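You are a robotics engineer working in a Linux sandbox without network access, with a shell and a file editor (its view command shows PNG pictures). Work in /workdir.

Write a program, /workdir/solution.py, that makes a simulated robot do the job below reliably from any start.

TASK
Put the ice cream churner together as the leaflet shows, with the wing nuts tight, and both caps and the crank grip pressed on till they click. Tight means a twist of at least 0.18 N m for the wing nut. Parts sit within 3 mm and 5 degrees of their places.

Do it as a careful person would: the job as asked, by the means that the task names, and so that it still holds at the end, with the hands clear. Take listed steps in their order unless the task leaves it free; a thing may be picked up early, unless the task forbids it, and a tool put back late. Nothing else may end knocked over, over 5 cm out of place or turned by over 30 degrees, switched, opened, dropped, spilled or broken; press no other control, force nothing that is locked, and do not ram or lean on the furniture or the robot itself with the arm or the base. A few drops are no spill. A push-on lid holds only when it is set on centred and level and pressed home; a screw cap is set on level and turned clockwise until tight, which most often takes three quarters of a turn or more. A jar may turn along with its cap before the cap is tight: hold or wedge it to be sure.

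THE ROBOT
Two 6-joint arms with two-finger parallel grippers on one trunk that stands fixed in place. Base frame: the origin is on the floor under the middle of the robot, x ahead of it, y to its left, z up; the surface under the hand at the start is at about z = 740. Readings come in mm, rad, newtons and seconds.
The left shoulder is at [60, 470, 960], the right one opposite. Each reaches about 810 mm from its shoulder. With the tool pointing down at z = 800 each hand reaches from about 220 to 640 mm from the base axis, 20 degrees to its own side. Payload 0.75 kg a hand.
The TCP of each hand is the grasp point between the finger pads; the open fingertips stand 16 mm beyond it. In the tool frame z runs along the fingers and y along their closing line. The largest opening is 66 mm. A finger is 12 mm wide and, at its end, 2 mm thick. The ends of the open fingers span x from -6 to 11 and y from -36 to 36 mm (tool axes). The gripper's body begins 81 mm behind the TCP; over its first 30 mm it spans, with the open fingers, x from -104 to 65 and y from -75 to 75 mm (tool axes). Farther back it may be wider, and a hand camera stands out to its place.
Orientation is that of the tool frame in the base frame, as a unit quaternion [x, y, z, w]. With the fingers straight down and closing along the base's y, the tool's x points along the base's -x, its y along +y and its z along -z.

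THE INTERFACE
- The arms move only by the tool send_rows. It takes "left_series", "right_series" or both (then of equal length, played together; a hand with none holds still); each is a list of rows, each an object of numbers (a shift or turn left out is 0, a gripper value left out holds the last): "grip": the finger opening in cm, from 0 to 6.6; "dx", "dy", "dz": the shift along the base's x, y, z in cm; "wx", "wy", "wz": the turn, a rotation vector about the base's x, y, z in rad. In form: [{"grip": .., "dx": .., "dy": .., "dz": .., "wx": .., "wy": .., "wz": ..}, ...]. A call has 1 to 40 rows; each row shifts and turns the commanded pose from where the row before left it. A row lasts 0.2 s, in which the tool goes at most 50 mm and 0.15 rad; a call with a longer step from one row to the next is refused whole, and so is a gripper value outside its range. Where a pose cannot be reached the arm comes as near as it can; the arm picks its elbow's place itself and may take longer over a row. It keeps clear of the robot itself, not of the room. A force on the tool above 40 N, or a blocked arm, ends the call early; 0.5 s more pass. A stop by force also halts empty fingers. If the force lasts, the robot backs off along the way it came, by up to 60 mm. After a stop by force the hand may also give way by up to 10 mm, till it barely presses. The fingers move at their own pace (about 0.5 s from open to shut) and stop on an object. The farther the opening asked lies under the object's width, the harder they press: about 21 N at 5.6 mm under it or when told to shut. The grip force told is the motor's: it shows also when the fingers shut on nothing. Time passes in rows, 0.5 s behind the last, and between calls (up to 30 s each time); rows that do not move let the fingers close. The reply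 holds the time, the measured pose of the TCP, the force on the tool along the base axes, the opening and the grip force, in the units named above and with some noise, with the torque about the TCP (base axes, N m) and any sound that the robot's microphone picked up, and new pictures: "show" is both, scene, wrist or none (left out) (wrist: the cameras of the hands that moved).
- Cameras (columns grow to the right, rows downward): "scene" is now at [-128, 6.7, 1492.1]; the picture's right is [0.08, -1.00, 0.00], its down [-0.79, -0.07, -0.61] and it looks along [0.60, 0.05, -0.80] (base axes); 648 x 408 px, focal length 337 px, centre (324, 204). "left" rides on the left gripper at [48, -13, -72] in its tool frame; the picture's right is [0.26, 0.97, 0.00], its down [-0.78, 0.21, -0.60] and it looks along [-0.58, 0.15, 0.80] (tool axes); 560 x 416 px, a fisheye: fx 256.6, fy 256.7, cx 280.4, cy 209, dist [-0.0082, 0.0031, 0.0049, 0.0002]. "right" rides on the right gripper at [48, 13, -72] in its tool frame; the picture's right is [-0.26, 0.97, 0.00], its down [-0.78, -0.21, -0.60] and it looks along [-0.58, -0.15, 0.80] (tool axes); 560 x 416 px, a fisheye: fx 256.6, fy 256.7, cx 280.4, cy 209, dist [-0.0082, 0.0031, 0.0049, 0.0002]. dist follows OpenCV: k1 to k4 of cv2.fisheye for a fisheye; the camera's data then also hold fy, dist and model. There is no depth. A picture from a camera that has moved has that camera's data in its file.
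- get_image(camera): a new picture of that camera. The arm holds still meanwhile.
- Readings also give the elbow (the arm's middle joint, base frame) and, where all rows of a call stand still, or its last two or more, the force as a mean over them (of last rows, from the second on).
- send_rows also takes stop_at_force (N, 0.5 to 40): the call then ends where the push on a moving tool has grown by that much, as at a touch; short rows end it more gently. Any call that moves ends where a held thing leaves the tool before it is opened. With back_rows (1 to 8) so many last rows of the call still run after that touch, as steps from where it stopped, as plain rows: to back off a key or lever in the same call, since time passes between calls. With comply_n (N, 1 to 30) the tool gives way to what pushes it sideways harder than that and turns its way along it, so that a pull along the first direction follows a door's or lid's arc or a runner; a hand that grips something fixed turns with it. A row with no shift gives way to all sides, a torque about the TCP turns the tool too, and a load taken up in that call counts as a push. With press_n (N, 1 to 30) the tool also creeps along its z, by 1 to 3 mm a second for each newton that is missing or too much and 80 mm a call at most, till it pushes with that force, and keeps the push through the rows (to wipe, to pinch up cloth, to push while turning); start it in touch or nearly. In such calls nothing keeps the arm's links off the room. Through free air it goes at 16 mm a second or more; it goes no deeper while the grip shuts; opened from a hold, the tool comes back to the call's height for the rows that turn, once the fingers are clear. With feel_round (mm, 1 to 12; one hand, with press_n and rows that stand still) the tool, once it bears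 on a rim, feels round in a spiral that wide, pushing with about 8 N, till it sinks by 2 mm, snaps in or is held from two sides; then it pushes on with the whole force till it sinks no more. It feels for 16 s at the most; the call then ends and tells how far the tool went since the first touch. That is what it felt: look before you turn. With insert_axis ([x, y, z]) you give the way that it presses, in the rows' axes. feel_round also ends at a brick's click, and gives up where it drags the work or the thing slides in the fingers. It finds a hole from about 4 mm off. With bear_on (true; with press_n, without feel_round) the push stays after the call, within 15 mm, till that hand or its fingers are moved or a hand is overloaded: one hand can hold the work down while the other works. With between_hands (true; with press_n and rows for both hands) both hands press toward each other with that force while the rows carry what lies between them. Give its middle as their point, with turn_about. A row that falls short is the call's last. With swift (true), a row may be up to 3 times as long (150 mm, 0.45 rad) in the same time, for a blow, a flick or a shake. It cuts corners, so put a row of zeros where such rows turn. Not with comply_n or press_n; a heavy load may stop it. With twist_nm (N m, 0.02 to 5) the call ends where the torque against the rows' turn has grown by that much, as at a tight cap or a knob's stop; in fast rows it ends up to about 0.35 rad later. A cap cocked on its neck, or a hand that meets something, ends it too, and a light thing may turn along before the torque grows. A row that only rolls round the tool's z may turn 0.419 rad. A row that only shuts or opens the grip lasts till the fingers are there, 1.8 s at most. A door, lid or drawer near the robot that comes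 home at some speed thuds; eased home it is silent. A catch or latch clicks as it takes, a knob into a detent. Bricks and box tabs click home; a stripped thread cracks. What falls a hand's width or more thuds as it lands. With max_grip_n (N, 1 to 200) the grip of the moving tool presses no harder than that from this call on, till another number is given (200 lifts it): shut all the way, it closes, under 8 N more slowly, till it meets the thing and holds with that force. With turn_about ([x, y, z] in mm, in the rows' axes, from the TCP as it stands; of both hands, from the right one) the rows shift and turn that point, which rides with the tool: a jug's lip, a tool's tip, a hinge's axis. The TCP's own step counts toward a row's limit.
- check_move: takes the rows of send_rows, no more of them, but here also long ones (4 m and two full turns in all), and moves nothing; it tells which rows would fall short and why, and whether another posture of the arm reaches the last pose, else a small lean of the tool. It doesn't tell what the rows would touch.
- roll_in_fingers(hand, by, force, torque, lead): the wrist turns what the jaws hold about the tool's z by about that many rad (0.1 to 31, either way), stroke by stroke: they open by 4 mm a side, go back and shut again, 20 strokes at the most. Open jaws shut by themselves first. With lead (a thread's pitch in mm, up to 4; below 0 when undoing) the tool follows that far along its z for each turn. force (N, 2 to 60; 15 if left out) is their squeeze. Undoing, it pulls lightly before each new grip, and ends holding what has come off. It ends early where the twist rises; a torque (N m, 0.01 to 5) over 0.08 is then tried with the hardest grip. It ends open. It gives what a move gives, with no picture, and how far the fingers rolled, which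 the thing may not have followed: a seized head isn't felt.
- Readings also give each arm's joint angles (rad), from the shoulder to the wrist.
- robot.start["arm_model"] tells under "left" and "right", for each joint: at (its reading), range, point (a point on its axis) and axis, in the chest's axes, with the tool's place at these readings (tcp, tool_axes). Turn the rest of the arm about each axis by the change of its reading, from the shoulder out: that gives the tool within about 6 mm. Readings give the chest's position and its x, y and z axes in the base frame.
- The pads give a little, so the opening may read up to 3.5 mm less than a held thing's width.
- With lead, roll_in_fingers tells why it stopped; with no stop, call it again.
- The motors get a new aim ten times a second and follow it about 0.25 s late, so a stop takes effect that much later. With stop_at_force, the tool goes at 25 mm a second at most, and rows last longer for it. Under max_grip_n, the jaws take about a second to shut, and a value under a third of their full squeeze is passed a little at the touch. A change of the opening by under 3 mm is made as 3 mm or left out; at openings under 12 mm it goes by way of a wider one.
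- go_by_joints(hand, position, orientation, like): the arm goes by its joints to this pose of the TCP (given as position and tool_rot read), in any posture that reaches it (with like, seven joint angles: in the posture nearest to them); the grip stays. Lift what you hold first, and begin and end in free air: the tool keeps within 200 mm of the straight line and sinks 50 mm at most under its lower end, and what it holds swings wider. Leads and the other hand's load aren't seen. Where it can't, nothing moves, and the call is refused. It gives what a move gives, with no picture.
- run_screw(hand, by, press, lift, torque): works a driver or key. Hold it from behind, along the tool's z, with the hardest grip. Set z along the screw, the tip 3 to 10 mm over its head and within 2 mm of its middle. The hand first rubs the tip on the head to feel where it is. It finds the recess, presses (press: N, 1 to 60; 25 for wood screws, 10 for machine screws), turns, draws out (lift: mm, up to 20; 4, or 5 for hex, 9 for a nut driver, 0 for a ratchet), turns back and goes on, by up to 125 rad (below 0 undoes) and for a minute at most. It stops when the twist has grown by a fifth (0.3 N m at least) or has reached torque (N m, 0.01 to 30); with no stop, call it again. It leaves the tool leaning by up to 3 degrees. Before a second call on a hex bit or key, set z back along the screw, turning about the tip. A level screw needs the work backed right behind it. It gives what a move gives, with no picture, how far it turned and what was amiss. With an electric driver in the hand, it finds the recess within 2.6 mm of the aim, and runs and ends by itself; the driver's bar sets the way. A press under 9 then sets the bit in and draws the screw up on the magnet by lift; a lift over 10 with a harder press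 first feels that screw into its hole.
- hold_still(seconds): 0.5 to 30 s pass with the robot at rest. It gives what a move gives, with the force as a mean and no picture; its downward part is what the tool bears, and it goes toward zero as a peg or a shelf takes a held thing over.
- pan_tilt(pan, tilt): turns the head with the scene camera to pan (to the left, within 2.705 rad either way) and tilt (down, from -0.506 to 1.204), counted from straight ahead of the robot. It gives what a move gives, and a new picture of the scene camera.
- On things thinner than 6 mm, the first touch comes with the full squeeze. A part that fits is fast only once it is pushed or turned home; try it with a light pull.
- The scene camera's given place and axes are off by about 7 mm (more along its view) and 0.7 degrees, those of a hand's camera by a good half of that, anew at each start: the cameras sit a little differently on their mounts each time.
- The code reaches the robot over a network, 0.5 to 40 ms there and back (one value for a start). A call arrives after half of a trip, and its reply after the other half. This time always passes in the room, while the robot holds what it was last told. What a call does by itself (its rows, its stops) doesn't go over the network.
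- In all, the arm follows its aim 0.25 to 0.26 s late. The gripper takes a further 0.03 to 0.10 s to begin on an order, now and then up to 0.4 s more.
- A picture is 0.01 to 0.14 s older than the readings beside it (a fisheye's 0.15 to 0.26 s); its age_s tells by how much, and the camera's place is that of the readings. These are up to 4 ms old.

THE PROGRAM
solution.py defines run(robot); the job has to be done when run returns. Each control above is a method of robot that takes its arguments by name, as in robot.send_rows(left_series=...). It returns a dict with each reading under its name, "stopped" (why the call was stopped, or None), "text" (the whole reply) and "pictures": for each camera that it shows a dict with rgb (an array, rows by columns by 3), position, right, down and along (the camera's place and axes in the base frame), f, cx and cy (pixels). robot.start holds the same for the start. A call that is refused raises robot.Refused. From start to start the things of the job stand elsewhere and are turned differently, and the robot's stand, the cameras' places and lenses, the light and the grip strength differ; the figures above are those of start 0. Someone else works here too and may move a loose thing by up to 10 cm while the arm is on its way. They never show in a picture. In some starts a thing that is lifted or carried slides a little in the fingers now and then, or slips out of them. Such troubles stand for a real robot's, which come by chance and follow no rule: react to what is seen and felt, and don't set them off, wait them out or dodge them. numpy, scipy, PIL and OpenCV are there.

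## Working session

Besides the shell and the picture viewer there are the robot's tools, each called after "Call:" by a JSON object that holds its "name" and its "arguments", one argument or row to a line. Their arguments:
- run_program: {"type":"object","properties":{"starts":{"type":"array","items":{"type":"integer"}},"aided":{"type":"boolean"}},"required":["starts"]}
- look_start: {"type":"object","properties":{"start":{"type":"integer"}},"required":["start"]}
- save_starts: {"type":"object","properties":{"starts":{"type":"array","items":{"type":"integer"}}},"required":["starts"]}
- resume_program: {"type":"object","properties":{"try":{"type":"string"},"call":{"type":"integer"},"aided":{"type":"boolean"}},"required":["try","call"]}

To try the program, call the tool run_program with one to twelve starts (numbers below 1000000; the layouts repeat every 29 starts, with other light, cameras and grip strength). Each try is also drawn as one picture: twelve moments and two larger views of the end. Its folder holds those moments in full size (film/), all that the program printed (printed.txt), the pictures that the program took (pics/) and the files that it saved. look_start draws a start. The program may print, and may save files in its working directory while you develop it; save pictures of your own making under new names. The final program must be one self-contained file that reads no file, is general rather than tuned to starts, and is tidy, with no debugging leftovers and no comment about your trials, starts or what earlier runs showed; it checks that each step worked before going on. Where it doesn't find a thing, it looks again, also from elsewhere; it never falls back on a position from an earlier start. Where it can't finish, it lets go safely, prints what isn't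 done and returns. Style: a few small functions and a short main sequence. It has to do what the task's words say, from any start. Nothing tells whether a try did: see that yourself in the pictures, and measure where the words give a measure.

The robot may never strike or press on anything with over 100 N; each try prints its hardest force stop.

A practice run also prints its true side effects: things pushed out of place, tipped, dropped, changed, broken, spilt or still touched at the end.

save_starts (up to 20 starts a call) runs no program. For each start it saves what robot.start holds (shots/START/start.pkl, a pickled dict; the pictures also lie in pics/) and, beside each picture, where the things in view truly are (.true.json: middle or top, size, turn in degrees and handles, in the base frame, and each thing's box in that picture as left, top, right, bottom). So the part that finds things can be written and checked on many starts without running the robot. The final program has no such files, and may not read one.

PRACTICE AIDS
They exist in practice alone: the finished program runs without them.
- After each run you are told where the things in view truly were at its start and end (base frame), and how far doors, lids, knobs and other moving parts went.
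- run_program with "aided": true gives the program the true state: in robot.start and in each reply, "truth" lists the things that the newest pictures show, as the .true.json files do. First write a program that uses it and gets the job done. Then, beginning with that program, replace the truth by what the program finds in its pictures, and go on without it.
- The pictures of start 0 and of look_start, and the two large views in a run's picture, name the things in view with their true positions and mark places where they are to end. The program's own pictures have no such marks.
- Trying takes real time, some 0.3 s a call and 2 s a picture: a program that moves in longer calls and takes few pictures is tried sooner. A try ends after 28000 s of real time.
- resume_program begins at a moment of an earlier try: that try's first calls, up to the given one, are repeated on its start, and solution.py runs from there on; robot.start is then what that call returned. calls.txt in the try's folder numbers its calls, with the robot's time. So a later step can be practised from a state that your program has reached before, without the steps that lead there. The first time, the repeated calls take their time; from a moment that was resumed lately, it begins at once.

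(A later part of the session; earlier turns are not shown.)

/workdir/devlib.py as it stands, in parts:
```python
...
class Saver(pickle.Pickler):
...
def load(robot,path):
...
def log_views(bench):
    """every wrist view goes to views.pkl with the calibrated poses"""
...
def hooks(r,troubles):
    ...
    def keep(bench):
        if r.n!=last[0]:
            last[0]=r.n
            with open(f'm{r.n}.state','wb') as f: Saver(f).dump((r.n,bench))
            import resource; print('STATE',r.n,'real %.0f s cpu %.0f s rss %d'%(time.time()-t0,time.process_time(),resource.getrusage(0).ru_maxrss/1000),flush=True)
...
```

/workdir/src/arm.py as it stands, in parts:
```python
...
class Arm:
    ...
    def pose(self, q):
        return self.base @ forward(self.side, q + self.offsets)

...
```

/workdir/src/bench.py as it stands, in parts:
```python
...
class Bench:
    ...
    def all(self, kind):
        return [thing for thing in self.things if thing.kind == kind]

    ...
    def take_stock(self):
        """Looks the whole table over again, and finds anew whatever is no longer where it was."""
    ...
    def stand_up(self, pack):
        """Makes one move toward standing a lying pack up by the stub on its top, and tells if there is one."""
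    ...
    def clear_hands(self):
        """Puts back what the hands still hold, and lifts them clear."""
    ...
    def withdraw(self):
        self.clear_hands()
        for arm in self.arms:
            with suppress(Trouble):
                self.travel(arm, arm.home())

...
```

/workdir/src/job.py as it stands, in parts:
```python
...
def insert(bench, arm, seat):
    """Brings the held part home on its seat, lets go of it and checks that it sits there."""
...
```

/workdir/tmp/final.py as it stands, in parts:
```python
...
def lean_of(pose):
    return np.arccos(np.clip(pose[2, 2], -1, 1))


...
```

```bash
cd /workdir; cat src/plan.py; cat src/parts.py
```

```text
from things import *
from arm import *
def trace(*words): print(*words)  # DEV


# ---------------------------------------------------------------- room to move

def skin(x0, x1, y0, y1, z0, z1):
    axes = [np.linspace(a, b, int((b - a) / 17) + 2) for a, b in ((x0, x1), (y0, y1), (z0, z1))]
    points = np.stack(np.meshgrid(*axes), -1).reshape(-1, 3)
    return points[((points == (x0, y0, z0)) | (points == (x1, y1, z1))).any(1)]


BODY = np.r_[skin(-28, 28, -76, 76, -125, -78), skin(-108, -45, -28, 28, -150, -85),
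             skin(30, 66, -30, 30, -110, -70), skin(-40, 40, -40, 40, -280, -150)]
DECK = (180, 850)  # how far ahead and how high up the hands keep off the robot's own deck
FINGER = np.r_[Shape(Hull(WEDGE), spacing=5).points, WEDGE, KNUCKLE]


def finger_points(opening):
    finger = FINGER + Y * np.reshape(opening, (-1, 1, 1)) / 2
    return np.concatenate([finger, finger * (1, -1, 1)], 1)


def carried(poses, points):
    return np.float32(points) @ np.float32(poses[..., :3, :3]).swapaxes(-1, -2) + np.float32(poses[..., None, :3, 3])


def raised(poses, height):
    return frame(Z * height) @ poses


class Relief:
    """How high things stand all over the table."""

    CELL = 1.5

    def __init__(self, table, things):
        leaflet = cv2.dilate(np.minimum(np.cumsum(table.leaflet, 0) * CELL * 1.8, 265), np.ones((3, 3)))
        fixed = np.where(GROUND[..., 0] < DECK[0], DECK[1], TABLE + leaflet)
        self.heights = cv2.resize(np.float32(fixed), None, fx=CELL / self.CELL, fy=CELL / self.CELL)
        for thing in things:
            points = apply(thing.pose, np.r_[thing.shape.points, thing.shape.filling])
            np.maximum.at(self.heights.ravel(), self.cells(points), np.float32(points[:, 2]))
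        self.widened = {}

    def cells(self, points):
        rows, columns = (np.clip((points[..., i] - GROUND[0, 0, i]) / self.CELL + 0.5, 0, size - 1).astype(np.int32)
                         for i, size in enumerate(self.heights.shape))
        return rows * self.heights.shape[1] + columns

    def room(self, points, margin):
        """How far the lowest of the points is above everything within the margin around it."""
        if margin not in self.widened:
            disc = cv2.getStructuringElement(cv2.MORPH_ELLIPSE, (round(margin / self.CELL) * 2 + 1,) * 2)
            self.widened[margin] = cv2.dilate(self.heights, disc)
        return (points[..., 2] - self.widened[margin].take(self.cells(points))).min(-1)

    def crowding(self, tools, openings, roomy=5):
        """The cost of having the hand at these poses: infinite where it would touch something."""
        body, fingers = carried(tools, BODY), carried(tools, finger_points(openings))
        fits = (self.room(body, 10) > 3) & (self.room(fingers, 1.5) > -0.5)
        return np.where(fits, 0.4 * (self.room(body, 20) < 10) + 0.6 * (self.room(fingers, roomy) < -0.5), np.inf)


def strain(arm, tools, rise):
    """The cost of the postures for these tool poses: infinite if the arm cannot also rise from there."""
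    spare = np.minimum(leeway(arm.angles(tools)), leeway(arm.angles(raised(tools, rise))))
    tilt = np.arccos(np.clip(-tools[..., 2, 2], -1, 1))
    return np.where((spare > 0.04) & (tilt < 1.25), tilt ** 2 + 0.08 / np.maximum(spare, 0.04), np.inf)


# ---------------------------------------------------------------- grasps

AROUND = np.radians(np.arange(0, 360, 10))
RISES = {"tub": 90, "pack": 120, "can": 135, "dasher": 140, "lid": 90}


Pinch = namedtuple("Pinch", "frame width cost askew", defaults=(0.0, (0, 0, 0)))


def pinches(kind):
    """Where a thing may be pinched (y is the closing line), and how far askew the fingers may come at it."""
    def across(point, bearing):
        return frame(point, Z * (bearing - np.pi / 2))

    def around(height, width):
        return [Pinch(across(Z * height, bearing), width) for bearing in AROUND[:18]]

    def wall(radius, height, width):
        return [Pinch(across((*polar(radius, bearing), height), bearing), width) for bearing in AROUND]

    def end_to_end(height, length):
        return [Pinch(frame((0, 2 * up, height), X * up * np.pi / 2), length, 3, (lean, 0, askew))
                for up in (1, -1) for lean in (0, -0.12, 0.12) for askew in (0, -0.25, 0.25)]

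    slants = np.arange(-2, 3) * 0.3
    return {
        "tub": wall(74, 70, 9) + [Pinch(across((x, 0, 77), np.pi / 2), 22, 1) for x in (92, -92)],
        "can": wall(41.5, 103, 2), "dasher": around(130, 10), "lid": around(19, 25.4),
        "pack": [Pinch(across((*polar(56.5, along), 86 - 8 * abs(lean)), along), 21, 4 * abs(along), (lean, 0, askew))
                 for along in (0, -0.25, 0.25) for lean in slants for askew in slants],
        "bridge": [Pinch(across(point, bearing), width, cost, (0, 0, askew)) for askew in (0, -0.25, 0.25)
                   for point, bearing, width, cost in (((0, -27, 7), 0, 30, 0), ((25, 0, 7), np.pi / 2, 34, 1),
                                                       ((-25, 0, 7), np.pi / 2, 34, 1))],
        "large gear": around(15, 21), "small gear": around(15, 19), "grip": around(26, 19) + end_to_end(22.5, 45),
        "black cap": around(9.5, 17.6), "white cap": around(9.5, 15),
        "nut": [Pinch(across(Z * 15, 0), 34), Pinch(across(Z * 7.5, np.pi / 2), 14), *end_to_end(5.6, 11.2)]}[kind]


class Grasps:
    """All the ways to hold a kind of thing: the tool's pose in its frame, before and after the fingers square it."""

    def __init__(self, kind):
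        self.kind = kind
        tilts = np.radians(np.arange(-180, 180, 5 if kind in ("nut", "bridge") else 10))
        turns = [turned(Y, tilt) @ flip @ frame(-PINCH) for flip in quarters(2) for tilt in tilts]
        rows = [(p.frame @ frame(turn=p.askew) @ turn, p.frame @ turn, p.width, p.cost, norm(p.askew))
                for p in pinches(kind) for turn in turns]
        self.poses, self.squared, self.widths, costs, askew = map(np.array, zip(*rows))
        self.costs, self.openings = costs + 7 * askew, np.minimum(self.widths + 12 + 30 * askew, OPEN)
        self.askew, by_the_hub = askew, (self.squared[:, 2, 2] < -0.999) & (self.widths < 15)
        if kind == "nut":  # the wings' tips lie so low that only nearly upright fingers are sure to catch them
            self.costs += 6 * (1.69 - np.arccos(-self.squared[:, 2, 2].clip(-1, 1))) ** 2 * (self.widths > 30)
        self.final = np.where(by_the_hub | (kind != "nut"), 0, np.inf)

    def own_costs(self, table, pose, holds):
        """What each grasp costs with only the thing itself and the table top in the way."""
        pose = frame((400, 0, pose[2, 3]), pose[:3, :3])
        tools, costs = pose @ holds, np.full(len(holds), np.inf)
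        down = (tools[:, 2, 2] < -0.3) & (abs((pose @ self.squared)[:, 2, 1]) < 0.4)
        costs[down] = Relief(table, [Thing(self.kind, pose)]).crowding(tools[down], self.openings[down], 3)
        return costs + self.costs

    def efforts(self, arms, poses, holds, own, relief=None):
        """The cost of each grasp by each arm, for the thing at each of the poses."""
        tools = poses[:, None] @ holds[np.isfinite(own)]
        costs = np.full((len(poses), len(arms), len(own)), np.inf)
        costs[..., np.isfinite(own)] = np.stack([strain(a, tools, RISES.get(self.kind, 70)) for a in arms], 1)
        costs += own
        for chunk in np.array_split(np.argwhere(np.isfinite(costs)), 1 + costs.size // 6000) if relief else ():
            pose, _, grasp = chunk.T
            costs[tuple(chunk.T)] += relief.crowding(poses[pose] @ holds[grasp], self.openings[grasp])
        return costs


grasps_for = cache(Grasps)


# ---------------------------------------------------------------- routes

REGRASP = 4.0
Route = namedtuple("Route", "cost arm grasp places costs")


def free_spots(table, thing, others, stance, count=350):
    """Poses on the table, in the given stance, where there is room for the thing, with their costs."""
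    free = np.uint8(table.vacant).copy()
    for other in others:
        outline = cv2.convexHull(np.float32(apply(other.pose, other.shape.points)[:, 1::-1] - GROUND[0, 0, ::-1]))
        cv2.fillConvexPoly(free, np.int32(outline / CELL), 0)
    space = cv2.distanceTransform(free, cv2.DIST_L2, 5) * CELL
    tries = np.random.default_rng(0).uniform((250, -1, 0), (660, 1, 2 * np.pi), (3000, 3))
    tries[:, 1] *= 200 + 380 * tries[:, 1] ** 4
    middle = frame(apply(stance, thing.shape.middle) * (-1, -1, 0)) @ stance
    spots = np.array([upright(*spot, 0) @ middle for spot in tries])
    room = on_plan(space, carried(spots, thing.shape.filling[:80])).min(1)
    spots, room = spots[room > 22][:count], room[room > 22][:count]
    return spots, np.maximum(55 - room, 0) / 20


def pick_costs(arms, table, thing, relief):
    """What it costs each arm to pick a thing up by each grasp."""
    thing.square_up()
    grasps = grasps_for(thing.kind)
    own = grasps.own_costs(table, thing.pose, grasps.poses)
    return grasps.efforts(arms, thing.pose[None], grasps.poses, own, relief)[0]


def route(arms, table, thing, others, goals, reserved=()):
    """The best way to take a thing toward one of its goals, setting it down on the way if need be."""
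    grasps, relief = grasps_for(thing.kind), Relief(table, others)
    picks, standing = pick_costs(arms, table, thing, relief), grasps.own_costs(table, upright(0, 0), grasps.squared)
    puts = grasps.efforts(arms, goals, grasps.squared, standing + grasps.final, relief).min(0, initial=np.inf)
    relief, places, costs = Relief(table, [*others, *reserved]), [goals], [np.zeros(len(goals))]
    totals, stances = picks + puts, [upright(0, 0)]
    if lean_of(thing.pose) > 0.7:
        stances += [upright(0, 0, z=TABLE + 7.4 * np.sin(abs(lean))) @ turned(X, lean)
                    for lean in (-0.33, 0.33, -0.48, 0.48) if thing.kind == "nut"] + [thing.pose]
    puts = np.minimum(puts, 6 * REGRASP)
    for stance in stances:
        spots, fees = free_spots(table, thing, [*others, *reserved], stance)
        fees += REGRASP + 3 * min(lean_of(stance), 1)
        onward = 6 * REGRASP
        if totals.min() > picks.min() + fees.min(initial=np.inf):
            own = grasps.own_costs(table, stance, grasps.squared)
            own[(picks.min(0) > picks.min() + 5) & (grasps.costs > 1.5)] = np.inf
            there = grasps.efforts(arms, spots, grasps.squared, own, relief)
            for _ in range(2):
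                onward = (there + puts).min((1, 2))
                detours = (there + (fees + onward)[:, None, None]).min(0)
                puts = np.minimum(puts, detours)
            totals = np.minimum(totals, picks + detours)
        places.append(spots)
        costs.append(fees + onward)
    arm, grasp = np.unravel_index(totals.argmin(), totals.shape)
    costs[0] += grasps.final[grasp]
    return Route(totals.min(), arms[arm], grasp, np.concatenate(places), np.concatenate(costs))


def best_place(arm, thing, hold, opening, relief, way):
    """The index of the place on a route that suits the way the thing is now held, or None."""
    tools = way.places @ hold
    costs = way.costs + strain(arm, tools, RISES.get(thing.kind, 70))
    costs[np.isfinite(costs)] += relief.crowding(tools[np.isfinite(costs)], opening)
    return costs.argmin() if np.isfinite(costs.min()) else None


def distance_to(starts, ends, points):
    """How near each stretch on the table comes to the points."""
    along, offsets = (ends - starts)[:, None], points[:, :2] - starts[:, None]
    shares = np.clip((offsets * along).sum(2) / np.maximum((along * along).sum(2), 1), 0, 1)
    return np.linalg.norm(offsets - shares[..., None] * along, axis=2).min(1)


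def churner_at(site):
    """The room that the churner takes up there, whichever way round its bridge goes."""
    return [Thing("tub", site)] + [Thing("bridge", raised(site, POST_TOP) @ turn) for turn in quarters(2)]


def work_site(arms, table, tub, others, inertia=3):
    """Where the tub should stand for both arms to work on it, and the things that are in its way there."""
    here = np.r_[tub.pose[:2, 3], yaw_of(tub.pose)]
    sites = lattice((280, -150, here[2] - 1.5), (480, 200, here[2] - 1), 10).reshape(-1, 3)
    sites = np.r_[[here], np.concatenate([sites + Z * turn for turn in np.arange(0, 3.1, 0.15)])]
    shoulders = np.array([shoulder(side)[:2] for side in SIDES])[:, None]
    studs = np.array([np.linalg.norm(sites[:, :2] + polar(post, sites[:, 2]) - shoulders, axis=2)
                      for post in (POST, -POST)])
    middle = np.linalg.norm(sites[:, :2] - shoulders, axis=2)
    costs = (np.maximum(studs.min(1).max(0) - 510, 0) / 15) ** 2 + (np.maximum(middle - 520, 0) ** 2).sum(0) / 45 ** 2
    nut_side = int(sum(t.middle[1] for t in others if t.kind == "nut") < 0)
    costs += np.clip(studs[:, nut_side].max(0) - 515, 0, 25) / 2
    costs += 100 * (on_plan(cv2.distanceTransform(table.open, cv2.DIST_L2, 5), sites[None])[0] * CELL < 85)
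    costs[1:] += inertia + np.linalg.norm(sites[1:] - here, axis=1) / 150 + abs(sites[1:, 2] - here[2])
    starts = np.broadcast_to(here[:2], (len(sites), 2))
    blocks = np.array([distance_to(starts, sites[:, :2], apply(t.pose, t.shape.filling[:40])) < 112 for t in others])
    blocks[:, 0] = False

    def effort(thing, around):
        return pick_costs(arms, table, thing, Relief(table, around)).min()

    fees = [100 if t.kind in ("rest", "bridge") else 2.5 + 8 * (effort(t, [tub]) > 3) for t in others]
    checked = set()
    while (best := (costs + fees @ blocks).argmin()) not in checked:
        checked.add(best)
        site, alike = upright(*sites[best]), np.linalg.norm((sites - sites[best]) * (1, 1, 60), axis=1) < 16
        for i, thing in enumerate(others):
            if thing.kind != "rest" and norm(thing.middle[:2] - site[:2, 3]) < 200 and not blocks[i, best]:
                blocks[i, alike] |= effort(thing, churner_at(site)) > max(effort(thing, []) + 1.5, 3)
    return upright(*sites[best]), [t for t, block in zip(others, blocks[:, best]) if block]


# ---------------------------------------------------------------- a pack that has fallen over

STUB, STAGES = np.array([56.4, 0, 97.9]), np.linspace(0, 1, 8)
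CORNERS = np.array([(6.8, 0, 14.7), (-1.3, 0, 14.5)])  # where the fingertips' two corners pinch


def raisings(pack, plain=False):
    """The ways to raise a lying pack on its foot by the stub on its top: its poses and the tool's, stage by stage."""
    def choices(*options):
        return product(*[values[:1] if plain else values for values in options])

    along, up = pack.pose[:3, 2], np.pi * (pack.pose[2, 0] > 0)
    hinge, poses = np.cross(along, Z), []
    for (ahead, aside), stage in product(choices((-30, -70, 20, 80, 140), (0, -50, 50)), STAGES):
        pose = turned(hinge, stage * np.pi / 2) @ pack.pose
        shift = apply(pack.pose, STUB) + (ahead * along + aside * hinge) * stage - apply(pose, STUB)
        poses.append(frame((*shift[:2], TABLE - apply(pose, pack.shape.points)[:, 2].min())) @ pose)
    holds = [[frame(STUB, Z * (up + sway)) @ turned(Y, np.pi - lean) @ flip @ frame(-corner)
              for lean in first + (last - first) * STAGES]
             for sway, first, last in choices((0, -0.3, 0.3, -0.6, 0.6), (0.95, 0.8, 1.1), (0.3, 0.05, 0.8))
             for flip, corner in zip(quarters(2), CORNERS)]
    poses = np.reshape(poses, (-1, len(STAGES), 4, 4))
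    return poses, poses[:, None] @ np.array(holds)


def path_costs(arms, paths, relief, opening):
    """What it costs each arm to take the tool along each of the paths."""
    costs = np.stack([strain(arm, paths, 40).mean(-1) for arm in arms], -1)
    costs[np.stack([abs(np.diff(arm.angles(paths)[..., 5])).max(-1) > 1 for arm in arms], -1)] = np.inf
    ways = np.argwhere(np.isfinite(costs).any(-1))
    for chunk in np.array_split(ways, 1 + len(ways) // 300):
        tools = paths[tuple(chunk.T)]
        costs[tuple(chunk.T)] += relief.crowding(tools.reshape(-1, 4, 4), opening).reshape(tools.shape[:2]).mean(1)[:, None]
    return costs


def sweep_costs(table, pack, stages, relief):
    """What it costs to take a pack through each row of poses."""
    points = carried(stages[:, 1:], pack.shape.points[::9])
    clear = (relief.room(points, 3).min(1) > -1) & (on_plan(table.vacant, points[:, -1]).min(1) > 0.5)
    length = np.linalg.norm(points[:, -1] - points[:, 0], axis=2).mean(1)
    return np.where(clear, length / 150 + 2 * (relief.room(points, 18) < -1).mean(1), np.inf)


def best_raising(arms, table, pack, relief):
    """The arm and the index of the way in which it best raises a lying pack, or no arm."""
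    poses, tools = raisings(pack)
    costs = path_costs(arms, tools, relief, 24) + sweep_costs(table, pack, poses, relief)[:, None, None]
    *way, arm = np.unravel_index(costs.argmin(), costs.shape)
    trace("raising", costs.min(), way, arm)
    return arms[arm] if np.isfinite(costs.min()) else None, tuple(way)


def best_shove(arms, table, pack, relief):
    """The arm and the tool's path that slide a lying pack toward where it can be raised, or no arm."""
    top = np.r_[pack.middle[:2], TABLE + 25]
    steps = lattice((-4, -4, -6), (5, 5, 7), 1).reshape(-1, 3) * (40, 40, 0.5)
    moves = np.array([[frame(top) @ upright(*step * stage, 0) @ frame(-top) for stage in STAGES] for step in steps])
    costs = sweep_costs(table, pack, moves @ pack.pose, relief) + np.where(steps.any(1), 0, np.inf)
    onward = path_costs(arms, moves[:, -1:, None] @ raisings(pack, True)[1], relief, 24).min((1, 2))
    far = np.min([np.linalg.norm(top[:2] + steps[:, :2] - shoulder(arm.side)[:2], axis=1) for arm in arms], 0)
    costs += np.minimum(onward, 10 + far / 30)
    best = np.argsort(costs)[:300]
    tools = np.array([tool_pose(top, heading, tilt) @ flip @ frame(-PINCH)
                      for heading in AROUND[::3] for tilt in (0, 0.3, 0.6) for flip in quarters(2)])
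    paths = moves[best, None] @ tools[:, None]
    costs = path_costs(arms, paths, relief, 50) + costs[best, None, None]
    *way, arm = np.unravel_index(costs.argmin(), costs.shape)
    trace("shove", costs.min(), steps[best[way[0]]], arm)
    return arms[arm] if np.isfinite(costs.min()) else None, paths[tuple(way)]
from shapes import *


# ---------------------------------------------------------------- the parts (mm, each standing as it is fitted)

POST, POST_TOP, TUB_FLOOR = 90.0, 150.0, 11.7
AXLE, CRANK = np.array([0, -55.4]), np.array([29.0, 0])


def pin(radius, low, high, at=(0, 0), taper=4.0):
    return spun((0, low), (radius, low), (radius, high - taper), (0.45 * radius, high), (0, high), at=at)


def teeth(count, tip, root, phase=0.0):
    flank = [(root, 2.1), ((root + tip) / 2, 1.8), (tip, 0.8)]
    corners = [(r, -w) for r, w in flank] + flank[::-1]
    return [polar(r, phase + 2 * np.pi * k / count + w / r) for k in range(count) for r, w in corners]


def square(half):
    return [(half, half), (-half, half), (-half, -half), (half, -half)]


def quarters(count=4):
    return [turned(Z, 2 * np.pi * k / count) for k in range(count)]


ARC = np.radians(np.linspace(-39.5, 39.5, 13))
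WING = [(6.9, 2.6), (13, 6), (17, 16.2), (14.9, 20), (9.8, 19), (5.8, 11.8)]
SHAPES = {
    "tub": Shape(
        spun((0, 0), (78, 0), (78, 13), (78.6, 13), (78.6, 23), (78, 23), (78, 64.5), (78.6, 64.5), (78.6, 74.5),
             (78, 74.5), (78, 89.5), (69.7, 89.5), (69.7, TUB_FLOOR), (0, TUB_FLOOR)),
        spun((43, TUB_FLOOR), (45, TUB_FLOOR), (45, 18), (43, 18)),
        *[box(51, 69.7, -1.8, 1.8, TUB_FLOOR, 68.5, turn) for turn in quarters()],
        *[box(78, 100, -11, 11, 49, 85.5, turn) for turn in quarters(2)],
        *[rod(7, 85.5, POST_TOP, (x, 0)) for x in (POST, -POST)],
        *[pin(2.9, POST_TOP, 166, (x, 0), 2.5) for x in (POST, -POST)], spacing=2.5),
    "pack": Shape(Solid(np.r_[polar(67, ARC), polar(46, ARC[::-1])], (0, 96)), rod(5, 96, 99, (56.4, 0)), spacing=2),
    "can": Shape(spun((0, 0), (42, 0), (42, 115), (41, 115), (41, 1.5), (0, 1.5)), spacing=2),
    "dasher": Shape(
        rod(5, 0, 141), Solid(square(3), (141, 159)), pin(2.4, 159, 172, taper=2.3),
        *[box(29.5, 38, -1.5, 1.5, 0, 88.2, turn) for turn in quarters()],
        *[box(5, 29.5, -1.5, 1.5, low, high, turn) for turn in quarters()
          for low, high in ((0, 6.7), (39.7, 48), (81.3, 88.2))]),
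    "lid": Shape(spun((5.4, 0), (40, 0), (40, 6), (44, 6), (44, 10), (12.7, 10), (12.7, 26), (5.4, 26))),
    "bridge": Shape(
        Solid([(-103, 17), (-103, -17), (-15, -17), (-15, -69.5), (15, -69.5), (15, -17), (103, -17), (103, 17)],
              (0, 8)),
        rod(8, 8, 9, AXLE), pin(4, 9, 38, AXLE), mark(circle(5.4), 8),
        *[mark(circle(3.4, at=(x, 0)), 8) for x in (POST, -POST)], spacing=1.2),
    "large gear": Shape(Solid(teeth(32, 42, 36.9, np.pi / 32), (0, 8)), rod(10.5, 8, 20), mark(circle(4.2), 20),
                        pin(2.9, 8, 28, CRANK), spacing=1.2),
    "small gear": Shape(Solid(teeth(12, 17, 12), (0, 8)), rod(9.5, 8, 20), mark(square(3.2), 20), spacing=0.8),
    "nut": Shape(spun((3.2, 0), (7.4, 0), (6.1, 11.2), (3.2, 11.2)),
                 *[Solid(WING, (-1.6, 1.6), turn @ turned(X, np.pi / 2)) for turn in quarters(2)], spacing=0.7),
    "grip": Shape(spun((3, 0), (9.5, 0), (9.5, 43), (7.5, 45), (0, 45), (0, 20), (3, 20)), spacing=1),
    "black cap": Shape(rod(8.8, 0, 16, tip=2), spacing=0.8),
    "white cap": Shape(rod(7.5, 0, 16, tip=2), spacing=0.8),
    "rest": Shape(*[box(48.7, 61, -30, 30, 0, 12.5, turn) for turn in quarters(2)], box(-49, 49, -8.4, 8.4, 0, 3)),
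}
```

```bash
cd /workdir; ls runs/043_start5/ runs/043_start10; cat > solution.py <<'EOF'
import sys; sys.path.insert(0,'/workdir')
from devlib import *
import job
from job import *
def run(robot):
    r,bench=load(robot,'043_start5/m106'); log_views(bench); hooks(r,10)
    for _ in range(8):
        lying=[p for p in bench.all('pack') if lean_of(p.pose)>0.7]
        if not lying: break
        p=lying[0]
        try: print('stand up',r.n,p.middle,p.pose[:3,2],p.pose[2,0],bench.stand_up(p),flush=True)
        except Trouble as t:
            print('TROUBLE',t,r.n,flush=True); bench.clear_hands()
            if isinstance(t,Lost): bench.take_stock()
        job.keep(bench)
    bench.withdraw()
EOF
```

```text
runs/043_start10:
calls.txt
film
film.png
m105.state
m39.state
pics
printed.txt
sends.pkl
solution.py
views.pkl

runs/043_start5/:
calls.txt
film
film.png
m106.state
m39.state
pics
printed.txt
sends.pkl
solution.py
views.pkl
```

Call:
{"name": "resume_program", "arguments": {
  "try": "043_start5",
  "call": 106
}}

```text
start 5: the program ran to its end; ended at 829 s after 157 calls; force stops 0; side effects: none; picture: runs/044_start5/film.png
truly, at the start (base frame, mm): churn tub middle [325.0, 117.0, 823.0], turned -166.0 degrees; cold pack middle [513.0, 512.0, 789.0], turned -180.0 degrees; cold pack middle [361.0, 560.0, 789.0], turned -32.0 degrees; cold pack middle [556.0, 394.0, 789.0], turned 128.0 degrees; cold pack middle [467.0, 275.0, 789.0], turned 129.0 degrees; churn can middle [395.0, 439.0, 797.0], turned 8.0 degrees; churn dasher middle [246.0, 289.0, 826.0], turned 177.0 degrees; churn lid middle [240.0, 470.0, 753.0], turned -116.0 degrees; churn bridge middle [472.0, -157.0, 773.0], turned -83.0 degrees; small gear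 middle [521.0, 47.0, 750.0], turned 56.0 degrees; large gear middle [345.0, -238.0, 754.0], turned -1.0 degrees; wing nut middle [265.0, -362.0, 746.0], turned 109.0 degrees; wing nut middle [290.0, -91.0, 746.0], turned 53.0 degrees; white shaft cap middle [411.0, -12.0, 748.0], turned -27.0 degrees; black axle cap middle [371.0, -340.0, 748.0], turned 75.0 degrees; wooden crank grip middle [304.0, -150.0, 749.0], turned -178.0 degrees
truly, at the end (base frame, mm): churn tub middle [325.0, 117.0, 823.0], turned -166.0 degrees; cold pack middle [557.0, 495.0, 756.0], turned -165.0 degrees; cold pack middle [297.0, 589.0, 756.0], turned -43.0 degrees; cold pack middle [556.0, 394.0, 789.0], turned 128.0 degrees; cold pack middle [428.0, 259.0, 756.0], turned 110.0 degrees; churn can middle [395.0, 439.0, 797.0], turned 8.0 degrees; churn dasher middle [246.0, 289.0, 826.0], turned 177.0 degrees; churn lid middle [240.0, 470.0, 753.0], turned -116.0 degrees; churn bridge middle [472.0, -157.0, 773.0], turned -83.0 degrees; small gear middle [521.0, 47.0, 750.0], turned 56.0 degrees; large gear middle [345.0, -238.0, 754.0], turned -1.0 degrees; wing nut middle [265.0, -362.0, 746.0], turned 109.0 degrees; wing nut middle [290.0, -91.0, 746.0], turned 53.0 degrees; white shaft cap middle [411.0, -12.0, 748.0], turned -27.0 degrees; black axle cap middle [371.0, -340.0, 748.0], turned 75.0 degrees; wooden crank grip middle [304.0, -150.0, 749.0], turned -178.0 degrees
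white cap', 0.62), ('black cap', 0.72), ('nut', 0.73), ('nut', 0.69), ('pack', 0.55), ('pack', 0.63), ('rest', 0.7)]
  found pack 0.65 [423.83 262.65 755.27] 1.58
STATE 167 real 162 s cpu 30 s rss 349
raising inf [np.int64(0), np.int64(0)] 0
shove 0.795903877241454 [-40.    0.    1.5] 0
  see 170 pack 0.83 [ 1.64 -0.46 -1.21  0.85 -0.01 -0.11]
  pressed [ 3.68  2.94  8.7   0.7  -0.98  0.1 ] [1.8, 0.4, 7.9]
  shoved [ 3.47  8.83  8.9   0.84 -1.01  0.95] [-2.0, 1.0, 7.0]
  see 174 pack 0.23 [29.35 -1.7  -0.2  -0.24 -3.85 18.42]
  see 174 pack 0.19 [ 31.31 -24.45   0.12  -0.04  -0.51  17.06]
TROUBLE the pack did not follow the hand 174
  churner 0.59 [ 0.   -0.1   0.29  0.03  0.02 -0.01] 1
stock [('pack', 0.72), ('large gear', 0.75), ('lid', 0.63), ('bridge', 0.69), ('can', 0.59), ('dasher', 0.59), ('small gear', 0.63), ('grip', 0.7), ('white cap', 0.67), ('black cap', 0.72), ('nut', 0.72), ('nut', 0.69), ('pack', 0.61), ('rest', 0.7), ('pack', 0.63)]
  found pack 0.61 [553.52 498.04 755.51] 1.58
STATE 214 real 310 s cpu 56 s rss 361
raising inf [np.int64(0), np.int64(0)] 0
shove 0.6574414764788612 [ 0.  0. -1.] 0
  see 217 pack 0.92 [ 0.09  0.4  -1.39 -1.26  0.78 -0.28]
  pressed [-1.74  1.29  8.78 -0.28  0.6  -0.53] [-7.6, -2.4, 24.1]
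  shoved [ 7.52  5.54  9.87  1.31 -1.46  0.38] [0.4, 0.8, 15.9]
  see 221 pack 0.08 [ 1.36 -3.35 -0.18  0.01 -2.07 -0.44]
  see 221 pack 0.09 [11.51 -1.85 -0.02 -0.    0.24 15.57]
TROUBLE the pack did not follow the hand 221
  churner 0.6 [-0.6  -0.1   0.99 -0.08  0.06  0.04] 1
stock [('pack', 0.7), ('large gear', 0.72), ('lid', 0.69), ('bridge', 0.72), ('can', 0.57), ('dasher', 0.6), ('small gear', 0.68), ('grip', 0.67), ('white cap', 0.65), ('black cap', 0.73), ('nut', 0.73), ('nut', 0.71), ('rest', 0.68), ('pack', 0.65), ('pack', 0.66)]
  found pack 0.56 [293.4  593.64 755.78] 1.57
STATE 261 real 435 s cpu 83 s rss 361
raising inf [np.int64(0), np.int64(0)] 0
shove inf [-160. -160.   -3.] 0
stand up 261 [423.69 262.81 755.27] [-0.94 -0.34 -0.01] -0.997998075583805 False
raising inf [np.int64(0), np.int64(0)] 0
shove inf [-160. -160.   -3.] 0
stand up 261 [423.69 262.81 755.27] [-0.94 -0.34 -0.01] -0.997998075583805 False
raising inf [np.int64(0), np.int64(0)] 0
shove inf [-160. -160.   -3.] 0
stand up 261 [423.69 262.81 755.27] [-0.94 -0.34 -0.01] -0.997998075583805 False
raising inf [np.int64(0), np.int64(0)] 0
shove inf [-160. -160.   -3.] 0
stand up 261 [423.69 262.81 755.27] [-0.94 -0.34 -0.01] -0.997998075583805 False
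```

```bash
cd /workdir; cat runs/044_start5/printed.txt | head -30; ls runs/044_start5 runs/044_start5/pics | head -60
```

```text
raising inf [np.int64(0), np.int64(0)] 0
shove 0.8857400363071924 [ 0.  40.   1.5] 0
  see 109 pack 0.75 [ 1.75  1.19 -0.43 -0.3   0.38  0.09]
  pressed [ 2.08 -2.76  9.84 -0.47 -0.81 -0.1 ] [-2.7, 0.5, 10.4]
  shoved [ 4.27 -2.89  9.76 -0.27 -0.86 -0.79] [-4.4, 0.9, 9.8]
  see 113 pack 0.12 [-1.38 -4.82 -0.22  2.51  1.75 -1.53]
  see 113 pack 0.68 [ 15.56 -28.05   0.23  -2.6   -1.74 -23.39]
stand up 106 [442.87 306.08 755.75] [-0.62  0.78  0.  ] -1.0 True
STATE 113 real 22 s cpu 6 s rss 254
raising 0.7302927433209309 [np.int64(1), np.int64(31)] 0
  see 116 pack 0.63 [ 0.1  -1.09  0.13  0.37  0.1   0.04]
  stub 123 8.5 [-0.89  0.32 -2.55] 32.1
  raised 124 8.5 [-0.69  2.85 -1.18  1.03  0.3   0.38]
  see 130 pack 0.12 [-5.47 -5.54  0.01 -0.    0.02 -5.86]
  see 130 pack 0.13 [14.02  2.39 -0.01  0.   -0.   -4.47]
TROUBLE the pack did not stand up 130
  churner 0.6 [ 0.31  0.9   0.2   0.02  0.01 -0.12] 1
stock [('pack', 0.63), ('large gear', 0.73), ('lid', 0.63), ('bridge', 0.75), ('can', 0.61), ('dasher', 0.59), ('small gear', 0.65), ('grip', 0.75), ('white cap', 0.62), ('black cap', 0.72), ('nut', 0.73), ('nut', 0.69), ('pack', 0.55), ('pack', 0.63), ('rest', 0.7)]
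  found pack 0.65 [423.83 262.65 755.27] 1.58
STATE 167 real 162 s cpu 30 s rss 349
raising inf [np.int64(0), np.int64(0)] 0
shove 0.795903877241454 [-40.    0.    1.5] 0
  see 170 pack 0.83 [ 1.64 -0.46 -1.21  0.85 -0.01 -0.11]
  pressed [ 3.68  2.94  8.7   0.7  -0.98  0.1 ] [1.8, 0.4, 7.9]
  shoved [ 3.47  8.83  8.9   0.84 -1.01  0.95] [-2.0, 1.0, 7.0]
  see 174 pack 0.23 [29.35 -1.7  -0.2  -0.24 -3.85 18.42]
  see 174 pack 0.19 [ 31.31 -24.45   0.12  -0.04  -0.51  17.06]
TROUBLE the pack did not follow the hand 174
  churner 0.59 [ 0.   -0.1   0.29  0.03  0.02 -0.01] 1
stock [('pack', 0.72), ('large gear', 0.75), ('lid', 0.63), ('bridge', 0.69), ('can', 0.59), ('dasher', 0.59), ('small gear', 0.63), ('grip', 0.7), ('white cap', 0.67), ('black cap', 0.72), ('nut', 0.72), ('nut', 0.69), ('pack', 0.61), ('rest', 0.7), ('pack', 0.63)]
runs/044_start5:
calls.txt
film
film.png
m113.state
m167.state
m214.state
m261.state
pics
printed.txt
sends.pkl
solution.py
views.pkl

runs/044_start5/pics:
139_left.json
139_left.png
143_left.json
143_left.png
147_left.json
147_left.png
156_left.json
156_left.png
162_left.json
162_left.png
165_scene.json
165_scene.png
167_left.json
167_left.png
169_left.json
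169_left.png
171_left.json
171_left.png
173_left.json
173_left.png
176_left.json
176_left.png
178_left.json
178_left.png
180_left.json
180_left.png
182_left.json
182_left.png
186_right.json
186_right.png
188_right.json
188_right.png
190_right.json
190_right.png
193_right.json
193_right.png
195_right.json
195_right.png
197_right.json
197_right.png
200_right.json
200_right.png
202_right.json
202_right.png
207_left.json
```

View /workdir/runs/044_start5/film.png

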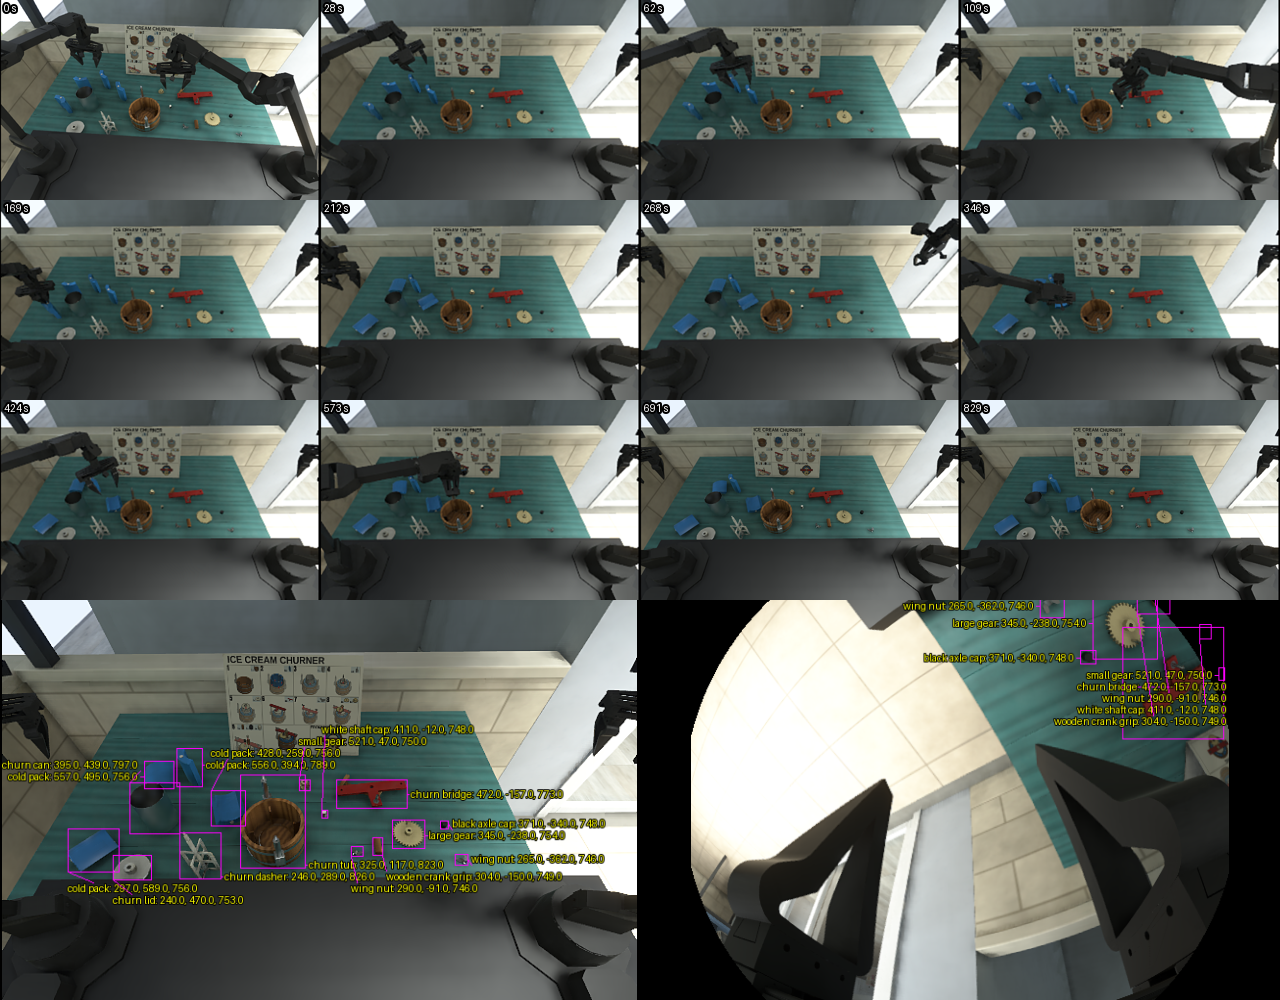

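```bash
cd /workdir; export OMP_NUM_THREADS=1 OPENBLAS_NUM_THREADS=1; cat v.py; RAW=1 python3 v.py 044_start5 pack 116 125 130 109 113 170 2>&1 | tail -5
```

```text
# v.py RUN KINDS CALLS... : overlay of the believed poses on logged views
from devlib import *
from calib import draw,sheet
from job import *
V=views(sys.argv[1]); kinds=sys.argv[2].split(',')
if len(sys.argv)<4: print([(n,v.held) for n,v in V.items()]); sys.exit()
ims=[]
for n in sys.argv[3:]:
    v=V[int(n)]; items=[]
    T=[(k,p) for k,p in v.things if k==kinds[0]]
    k,p=min(T,key=lambda t:norm(t[1][:3,3]-v.tool[:3,3]))
    if v.held==k: p=v.tool@inv(v.hold)
    items=[(SHAPES[k],p)]
    A=v.pixels(apply(p,SHAPES[k].points)); c=(A.min(0)+A.max(0))/2; r=(A.max(0)-A.min(0)).max()/2+int(os.environ.get('PAD',25)); size=int(os.environ.get('SIZE',520))
    items+=[(SHAPES[k],v.tool@inv(v.hold) if v.held==k else p) for k,p in v.things if k in kinds[1:]]
    s=size/(2*r); lo=c-r
    im=cv2.warpAffine(v.rgb[...,::-1].copy(),np.array([[s,0,-lo[0]*s],[0,s,-lo[1]*s]]),(size,size),flags=cv2.INTER_CUBIC)
    if not os.environ.get('RAW'):
      for (S,p),col in zip(items,[(255,0,255),(0,255,255),(0,255,0),(255,255,0),(0,0,255)]*5):
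        for q in v.pixels(apply(p,S.points[visible_edges(v,S,p,[o for o in items if o[1] is not p],3000)])): cv2.circle(im,tuple(np.round((q-lo)*s*16).astype(int)),12,col,-1,cv2.LINE_AA,4)
    cv2.putText(im,n,(4,14),0,0.5,(0,255,255),1); ims.append(im)
sheet(ims,cols=min(3,len(ims)))
```

View /workdir/tmp/a.png

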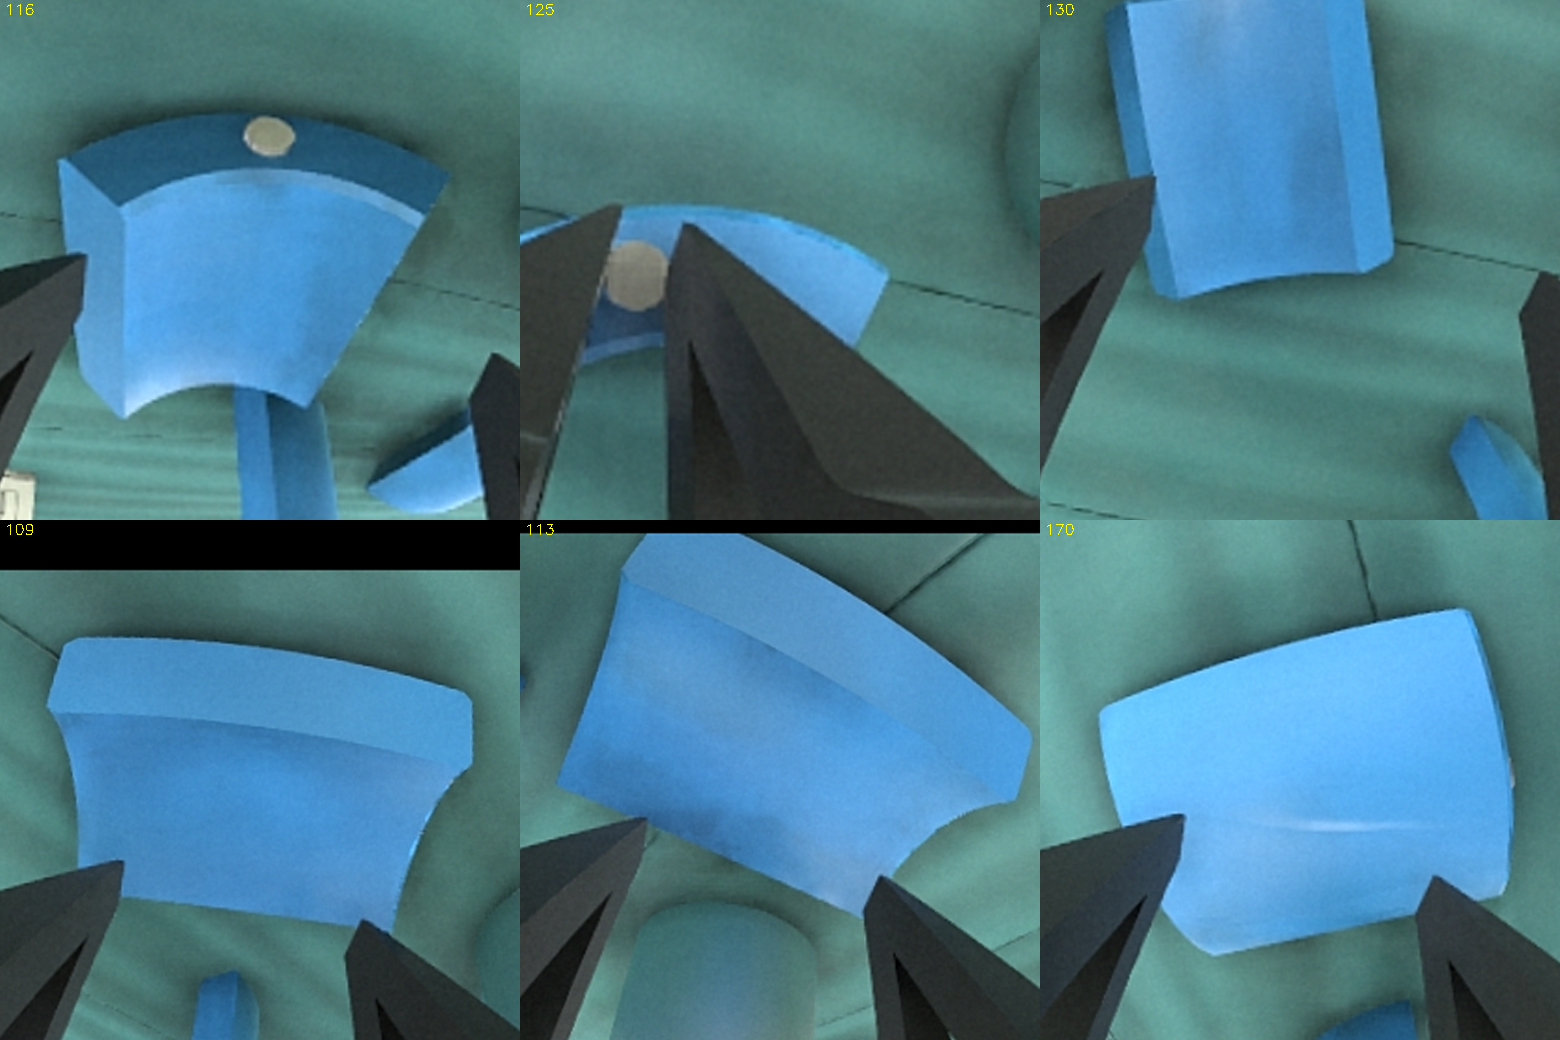

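```bash
cd /workdir; export OMP_NUM_THREADS=1 OPENBLAS_NUM_THREADS=1; cat slips.py; grep -l "left the tool" runs/*/printed.txt | head -40; grep -H "left the tool" runs/*/printed.txt | cut -c1-200 | head -40; grep -H "found pack" runs/*/printed.txt | cut -c1-160
```

```text
from devlib import *
from job import *
import glob
for p in sorted(glob.glob('runs/0[3-9]*_start*/sends.pkl')):
    run=p.split('/')[1]
    if int(run[:3])<int(sys.argv[1]): continue
    R=records(run+'/sends'); 
    for i,d in enumerate(R):
        if d['stopped'] and 'left the tool' in d['stopped']:
            j=i-1
            while j>0 and R[j]['held']: j-=1
            z0=forward(R[j]['side'],R[j]['q'])[:3,3]; T=forward(d['side'],d['q']); end=forward(d['side'],d['aims'][-1])
            print(run,d['n'],R[i-1]['held'] or '?','calls since grasp',i-j,'moved',T[:3,3]-z0,'goal',end[:3,3]-z0,'tilt %.0f'%np.degrees(np.arccos(-T[2,2])),'rows',len(d['aims']),'dt %.1f'%(d['t']-R[j]['t']),d['stopped'][:60],'|',d['text'].partition('heard:')[2][:20])
runs/037_start1/printed.txt
runs/037_start2/printed.txt
runs/040_start32/printed.txt
runs/040_start35/printed.txt
runs/041_start32/printed.txt
runs/041_start41/printed.txt
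runs/042_start37/printed.txt
runs/042_start41/printed.txt
runs/042_start42/printed.txt
runs/042_start43/printed.txt
runs/037_start1/printed.txt:Trying again: stopped in row 7 (right hand): the held thing left the tool; the commanded pose is now the measured one. @ 753
runs/037_start2/printed.txt:Trying again: stopped in row 5 (right hand): the held thing left the tool; the commanded pose is now the measured one. @ 669
runs/037_start2/printed.txt:Trying again: stopped in row 4 (right hand): the held thing left the tool; the commanded pose is now the measured one. @ 719
runs/037_start2/printed.txt:Trying again: stopped in row 5 (right hand): the held thing left the tool; the commanded pose is now the measured one. @ 769
runs/037_start2/printed.txt:Trying again: stopped in row 5 (right hand): the held thing left the tool; the commanded pose is now the measured one. @ 819
runs/040_start32/printed.txt:Trying again: stopped in row 5 (left hand): the held thing left the tool; the commanded pose is now the measured one. @ 127
runs/040_start32/printed.txt:Trying again: stopped in row 5 (left hand): the held thing left the tool; the commanded pose is now the measured one. @ 181
runs/040_start32/printed.txt:Trying again: stopped in row 5 (right hand): the held thing left the tool; the commanded pose is now the measured one. @ 572
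runs/040_start35/printed.txt:Trying again: stopped in row 4 (left hand): the held thing left the tool; the commanded pose is now the measured one. @ 227
runs/040_start35/printed.txt:stopped in row 21 (left hand): the held thing left the tool; the commanded pose is now the measured one
runs/041_start32/printed.txt:Trying again: stopped in row 5 (left hand): the held thing left the tool; the commanded pose is now the measured one. @ 51
runs/041_start32/printed.txt:Trying again: stopped in row 5 (left hand): the held thing left the tool; the commanded pose is now the measured one. @ 204
runs/041_start32/printed.txt:stopped in row 18 (left hand): the held thing left the tool; the commanded pose is now the measured one
runs/041_start32/printed.txt:Trying again: stopped in row 18 (left hand): the held thing left the tool; the commanded pose is now the measured one. @ 412
runs/041_start32/printed.txt:Trying again: stopped in row 6 (right hand): the held thing left the tool; the commanded pose is now the measured one. @ 541
runs/041_start41/printed.txt:Trying again: stopped in row 4 (left hand): the held thing left the tool; the commanded pose is now the measured one. @ 194
runs/042_start37/printed.txt:Trying again: stopped in row 24 (right hand): the held thing left the tool; the commanded pose is now the measured one. @ 651
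runs/042_start41/printed.txt:Trying again: stopped in row 5 (left hand): the held thing left the tool; the commanded pose is now the measured one. @ 339
runs/042_start42/printed.txt:Trying again: stopped in row 7 (left hand): the held thing left the tool; the commanded pose is now the measured one. @ 234
runs/042_start43/printed.txt:Trying again: stopped in row 5 (right hand): the held thing left the tool; the commanded pose is now the measured one. @ 473
runs/040_start35/printed.txt:  found pack 0.48 [524.75 345.03 755.75] 1.57
runs/042_start42/printed.txt:  found pack 0.59 [517.44 481.55 755.75] 1.57
runs/043_start10/printed.txt:  found pack 0.54 [574.46 149.21 755.75] 1.57
runs/043_start10/printed.txt:  found pack 0.56 [698.98 263.28 755.75] 1.57
runs/043_start10/printed.txt:  found pack 0.51 [319.37 392.4  755.75] 1.57
runs/043_start5/printed.txt:  found pack 0.66 [442.87 306.08 755.75] 1.57
runs/043_start5/printed.txt:  found pack 0.59 [571.44 516.2  755.75] 1.57
runs/043_start5/printed.txt:  found pack 0.64 [300.29 600.16 755.75] 1.57
runs/044_start5/printed.txt:  found pack 0.65 [423.83 262.65 755.27] 1.58
runs/044_start5/printed.txt:  found pack 0.61 [553.52 498.04 755.51] 1.58
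runs/044_start5/printed.txt:  found pack 0.56 [293.4  593.64 755.78] 1.57
```

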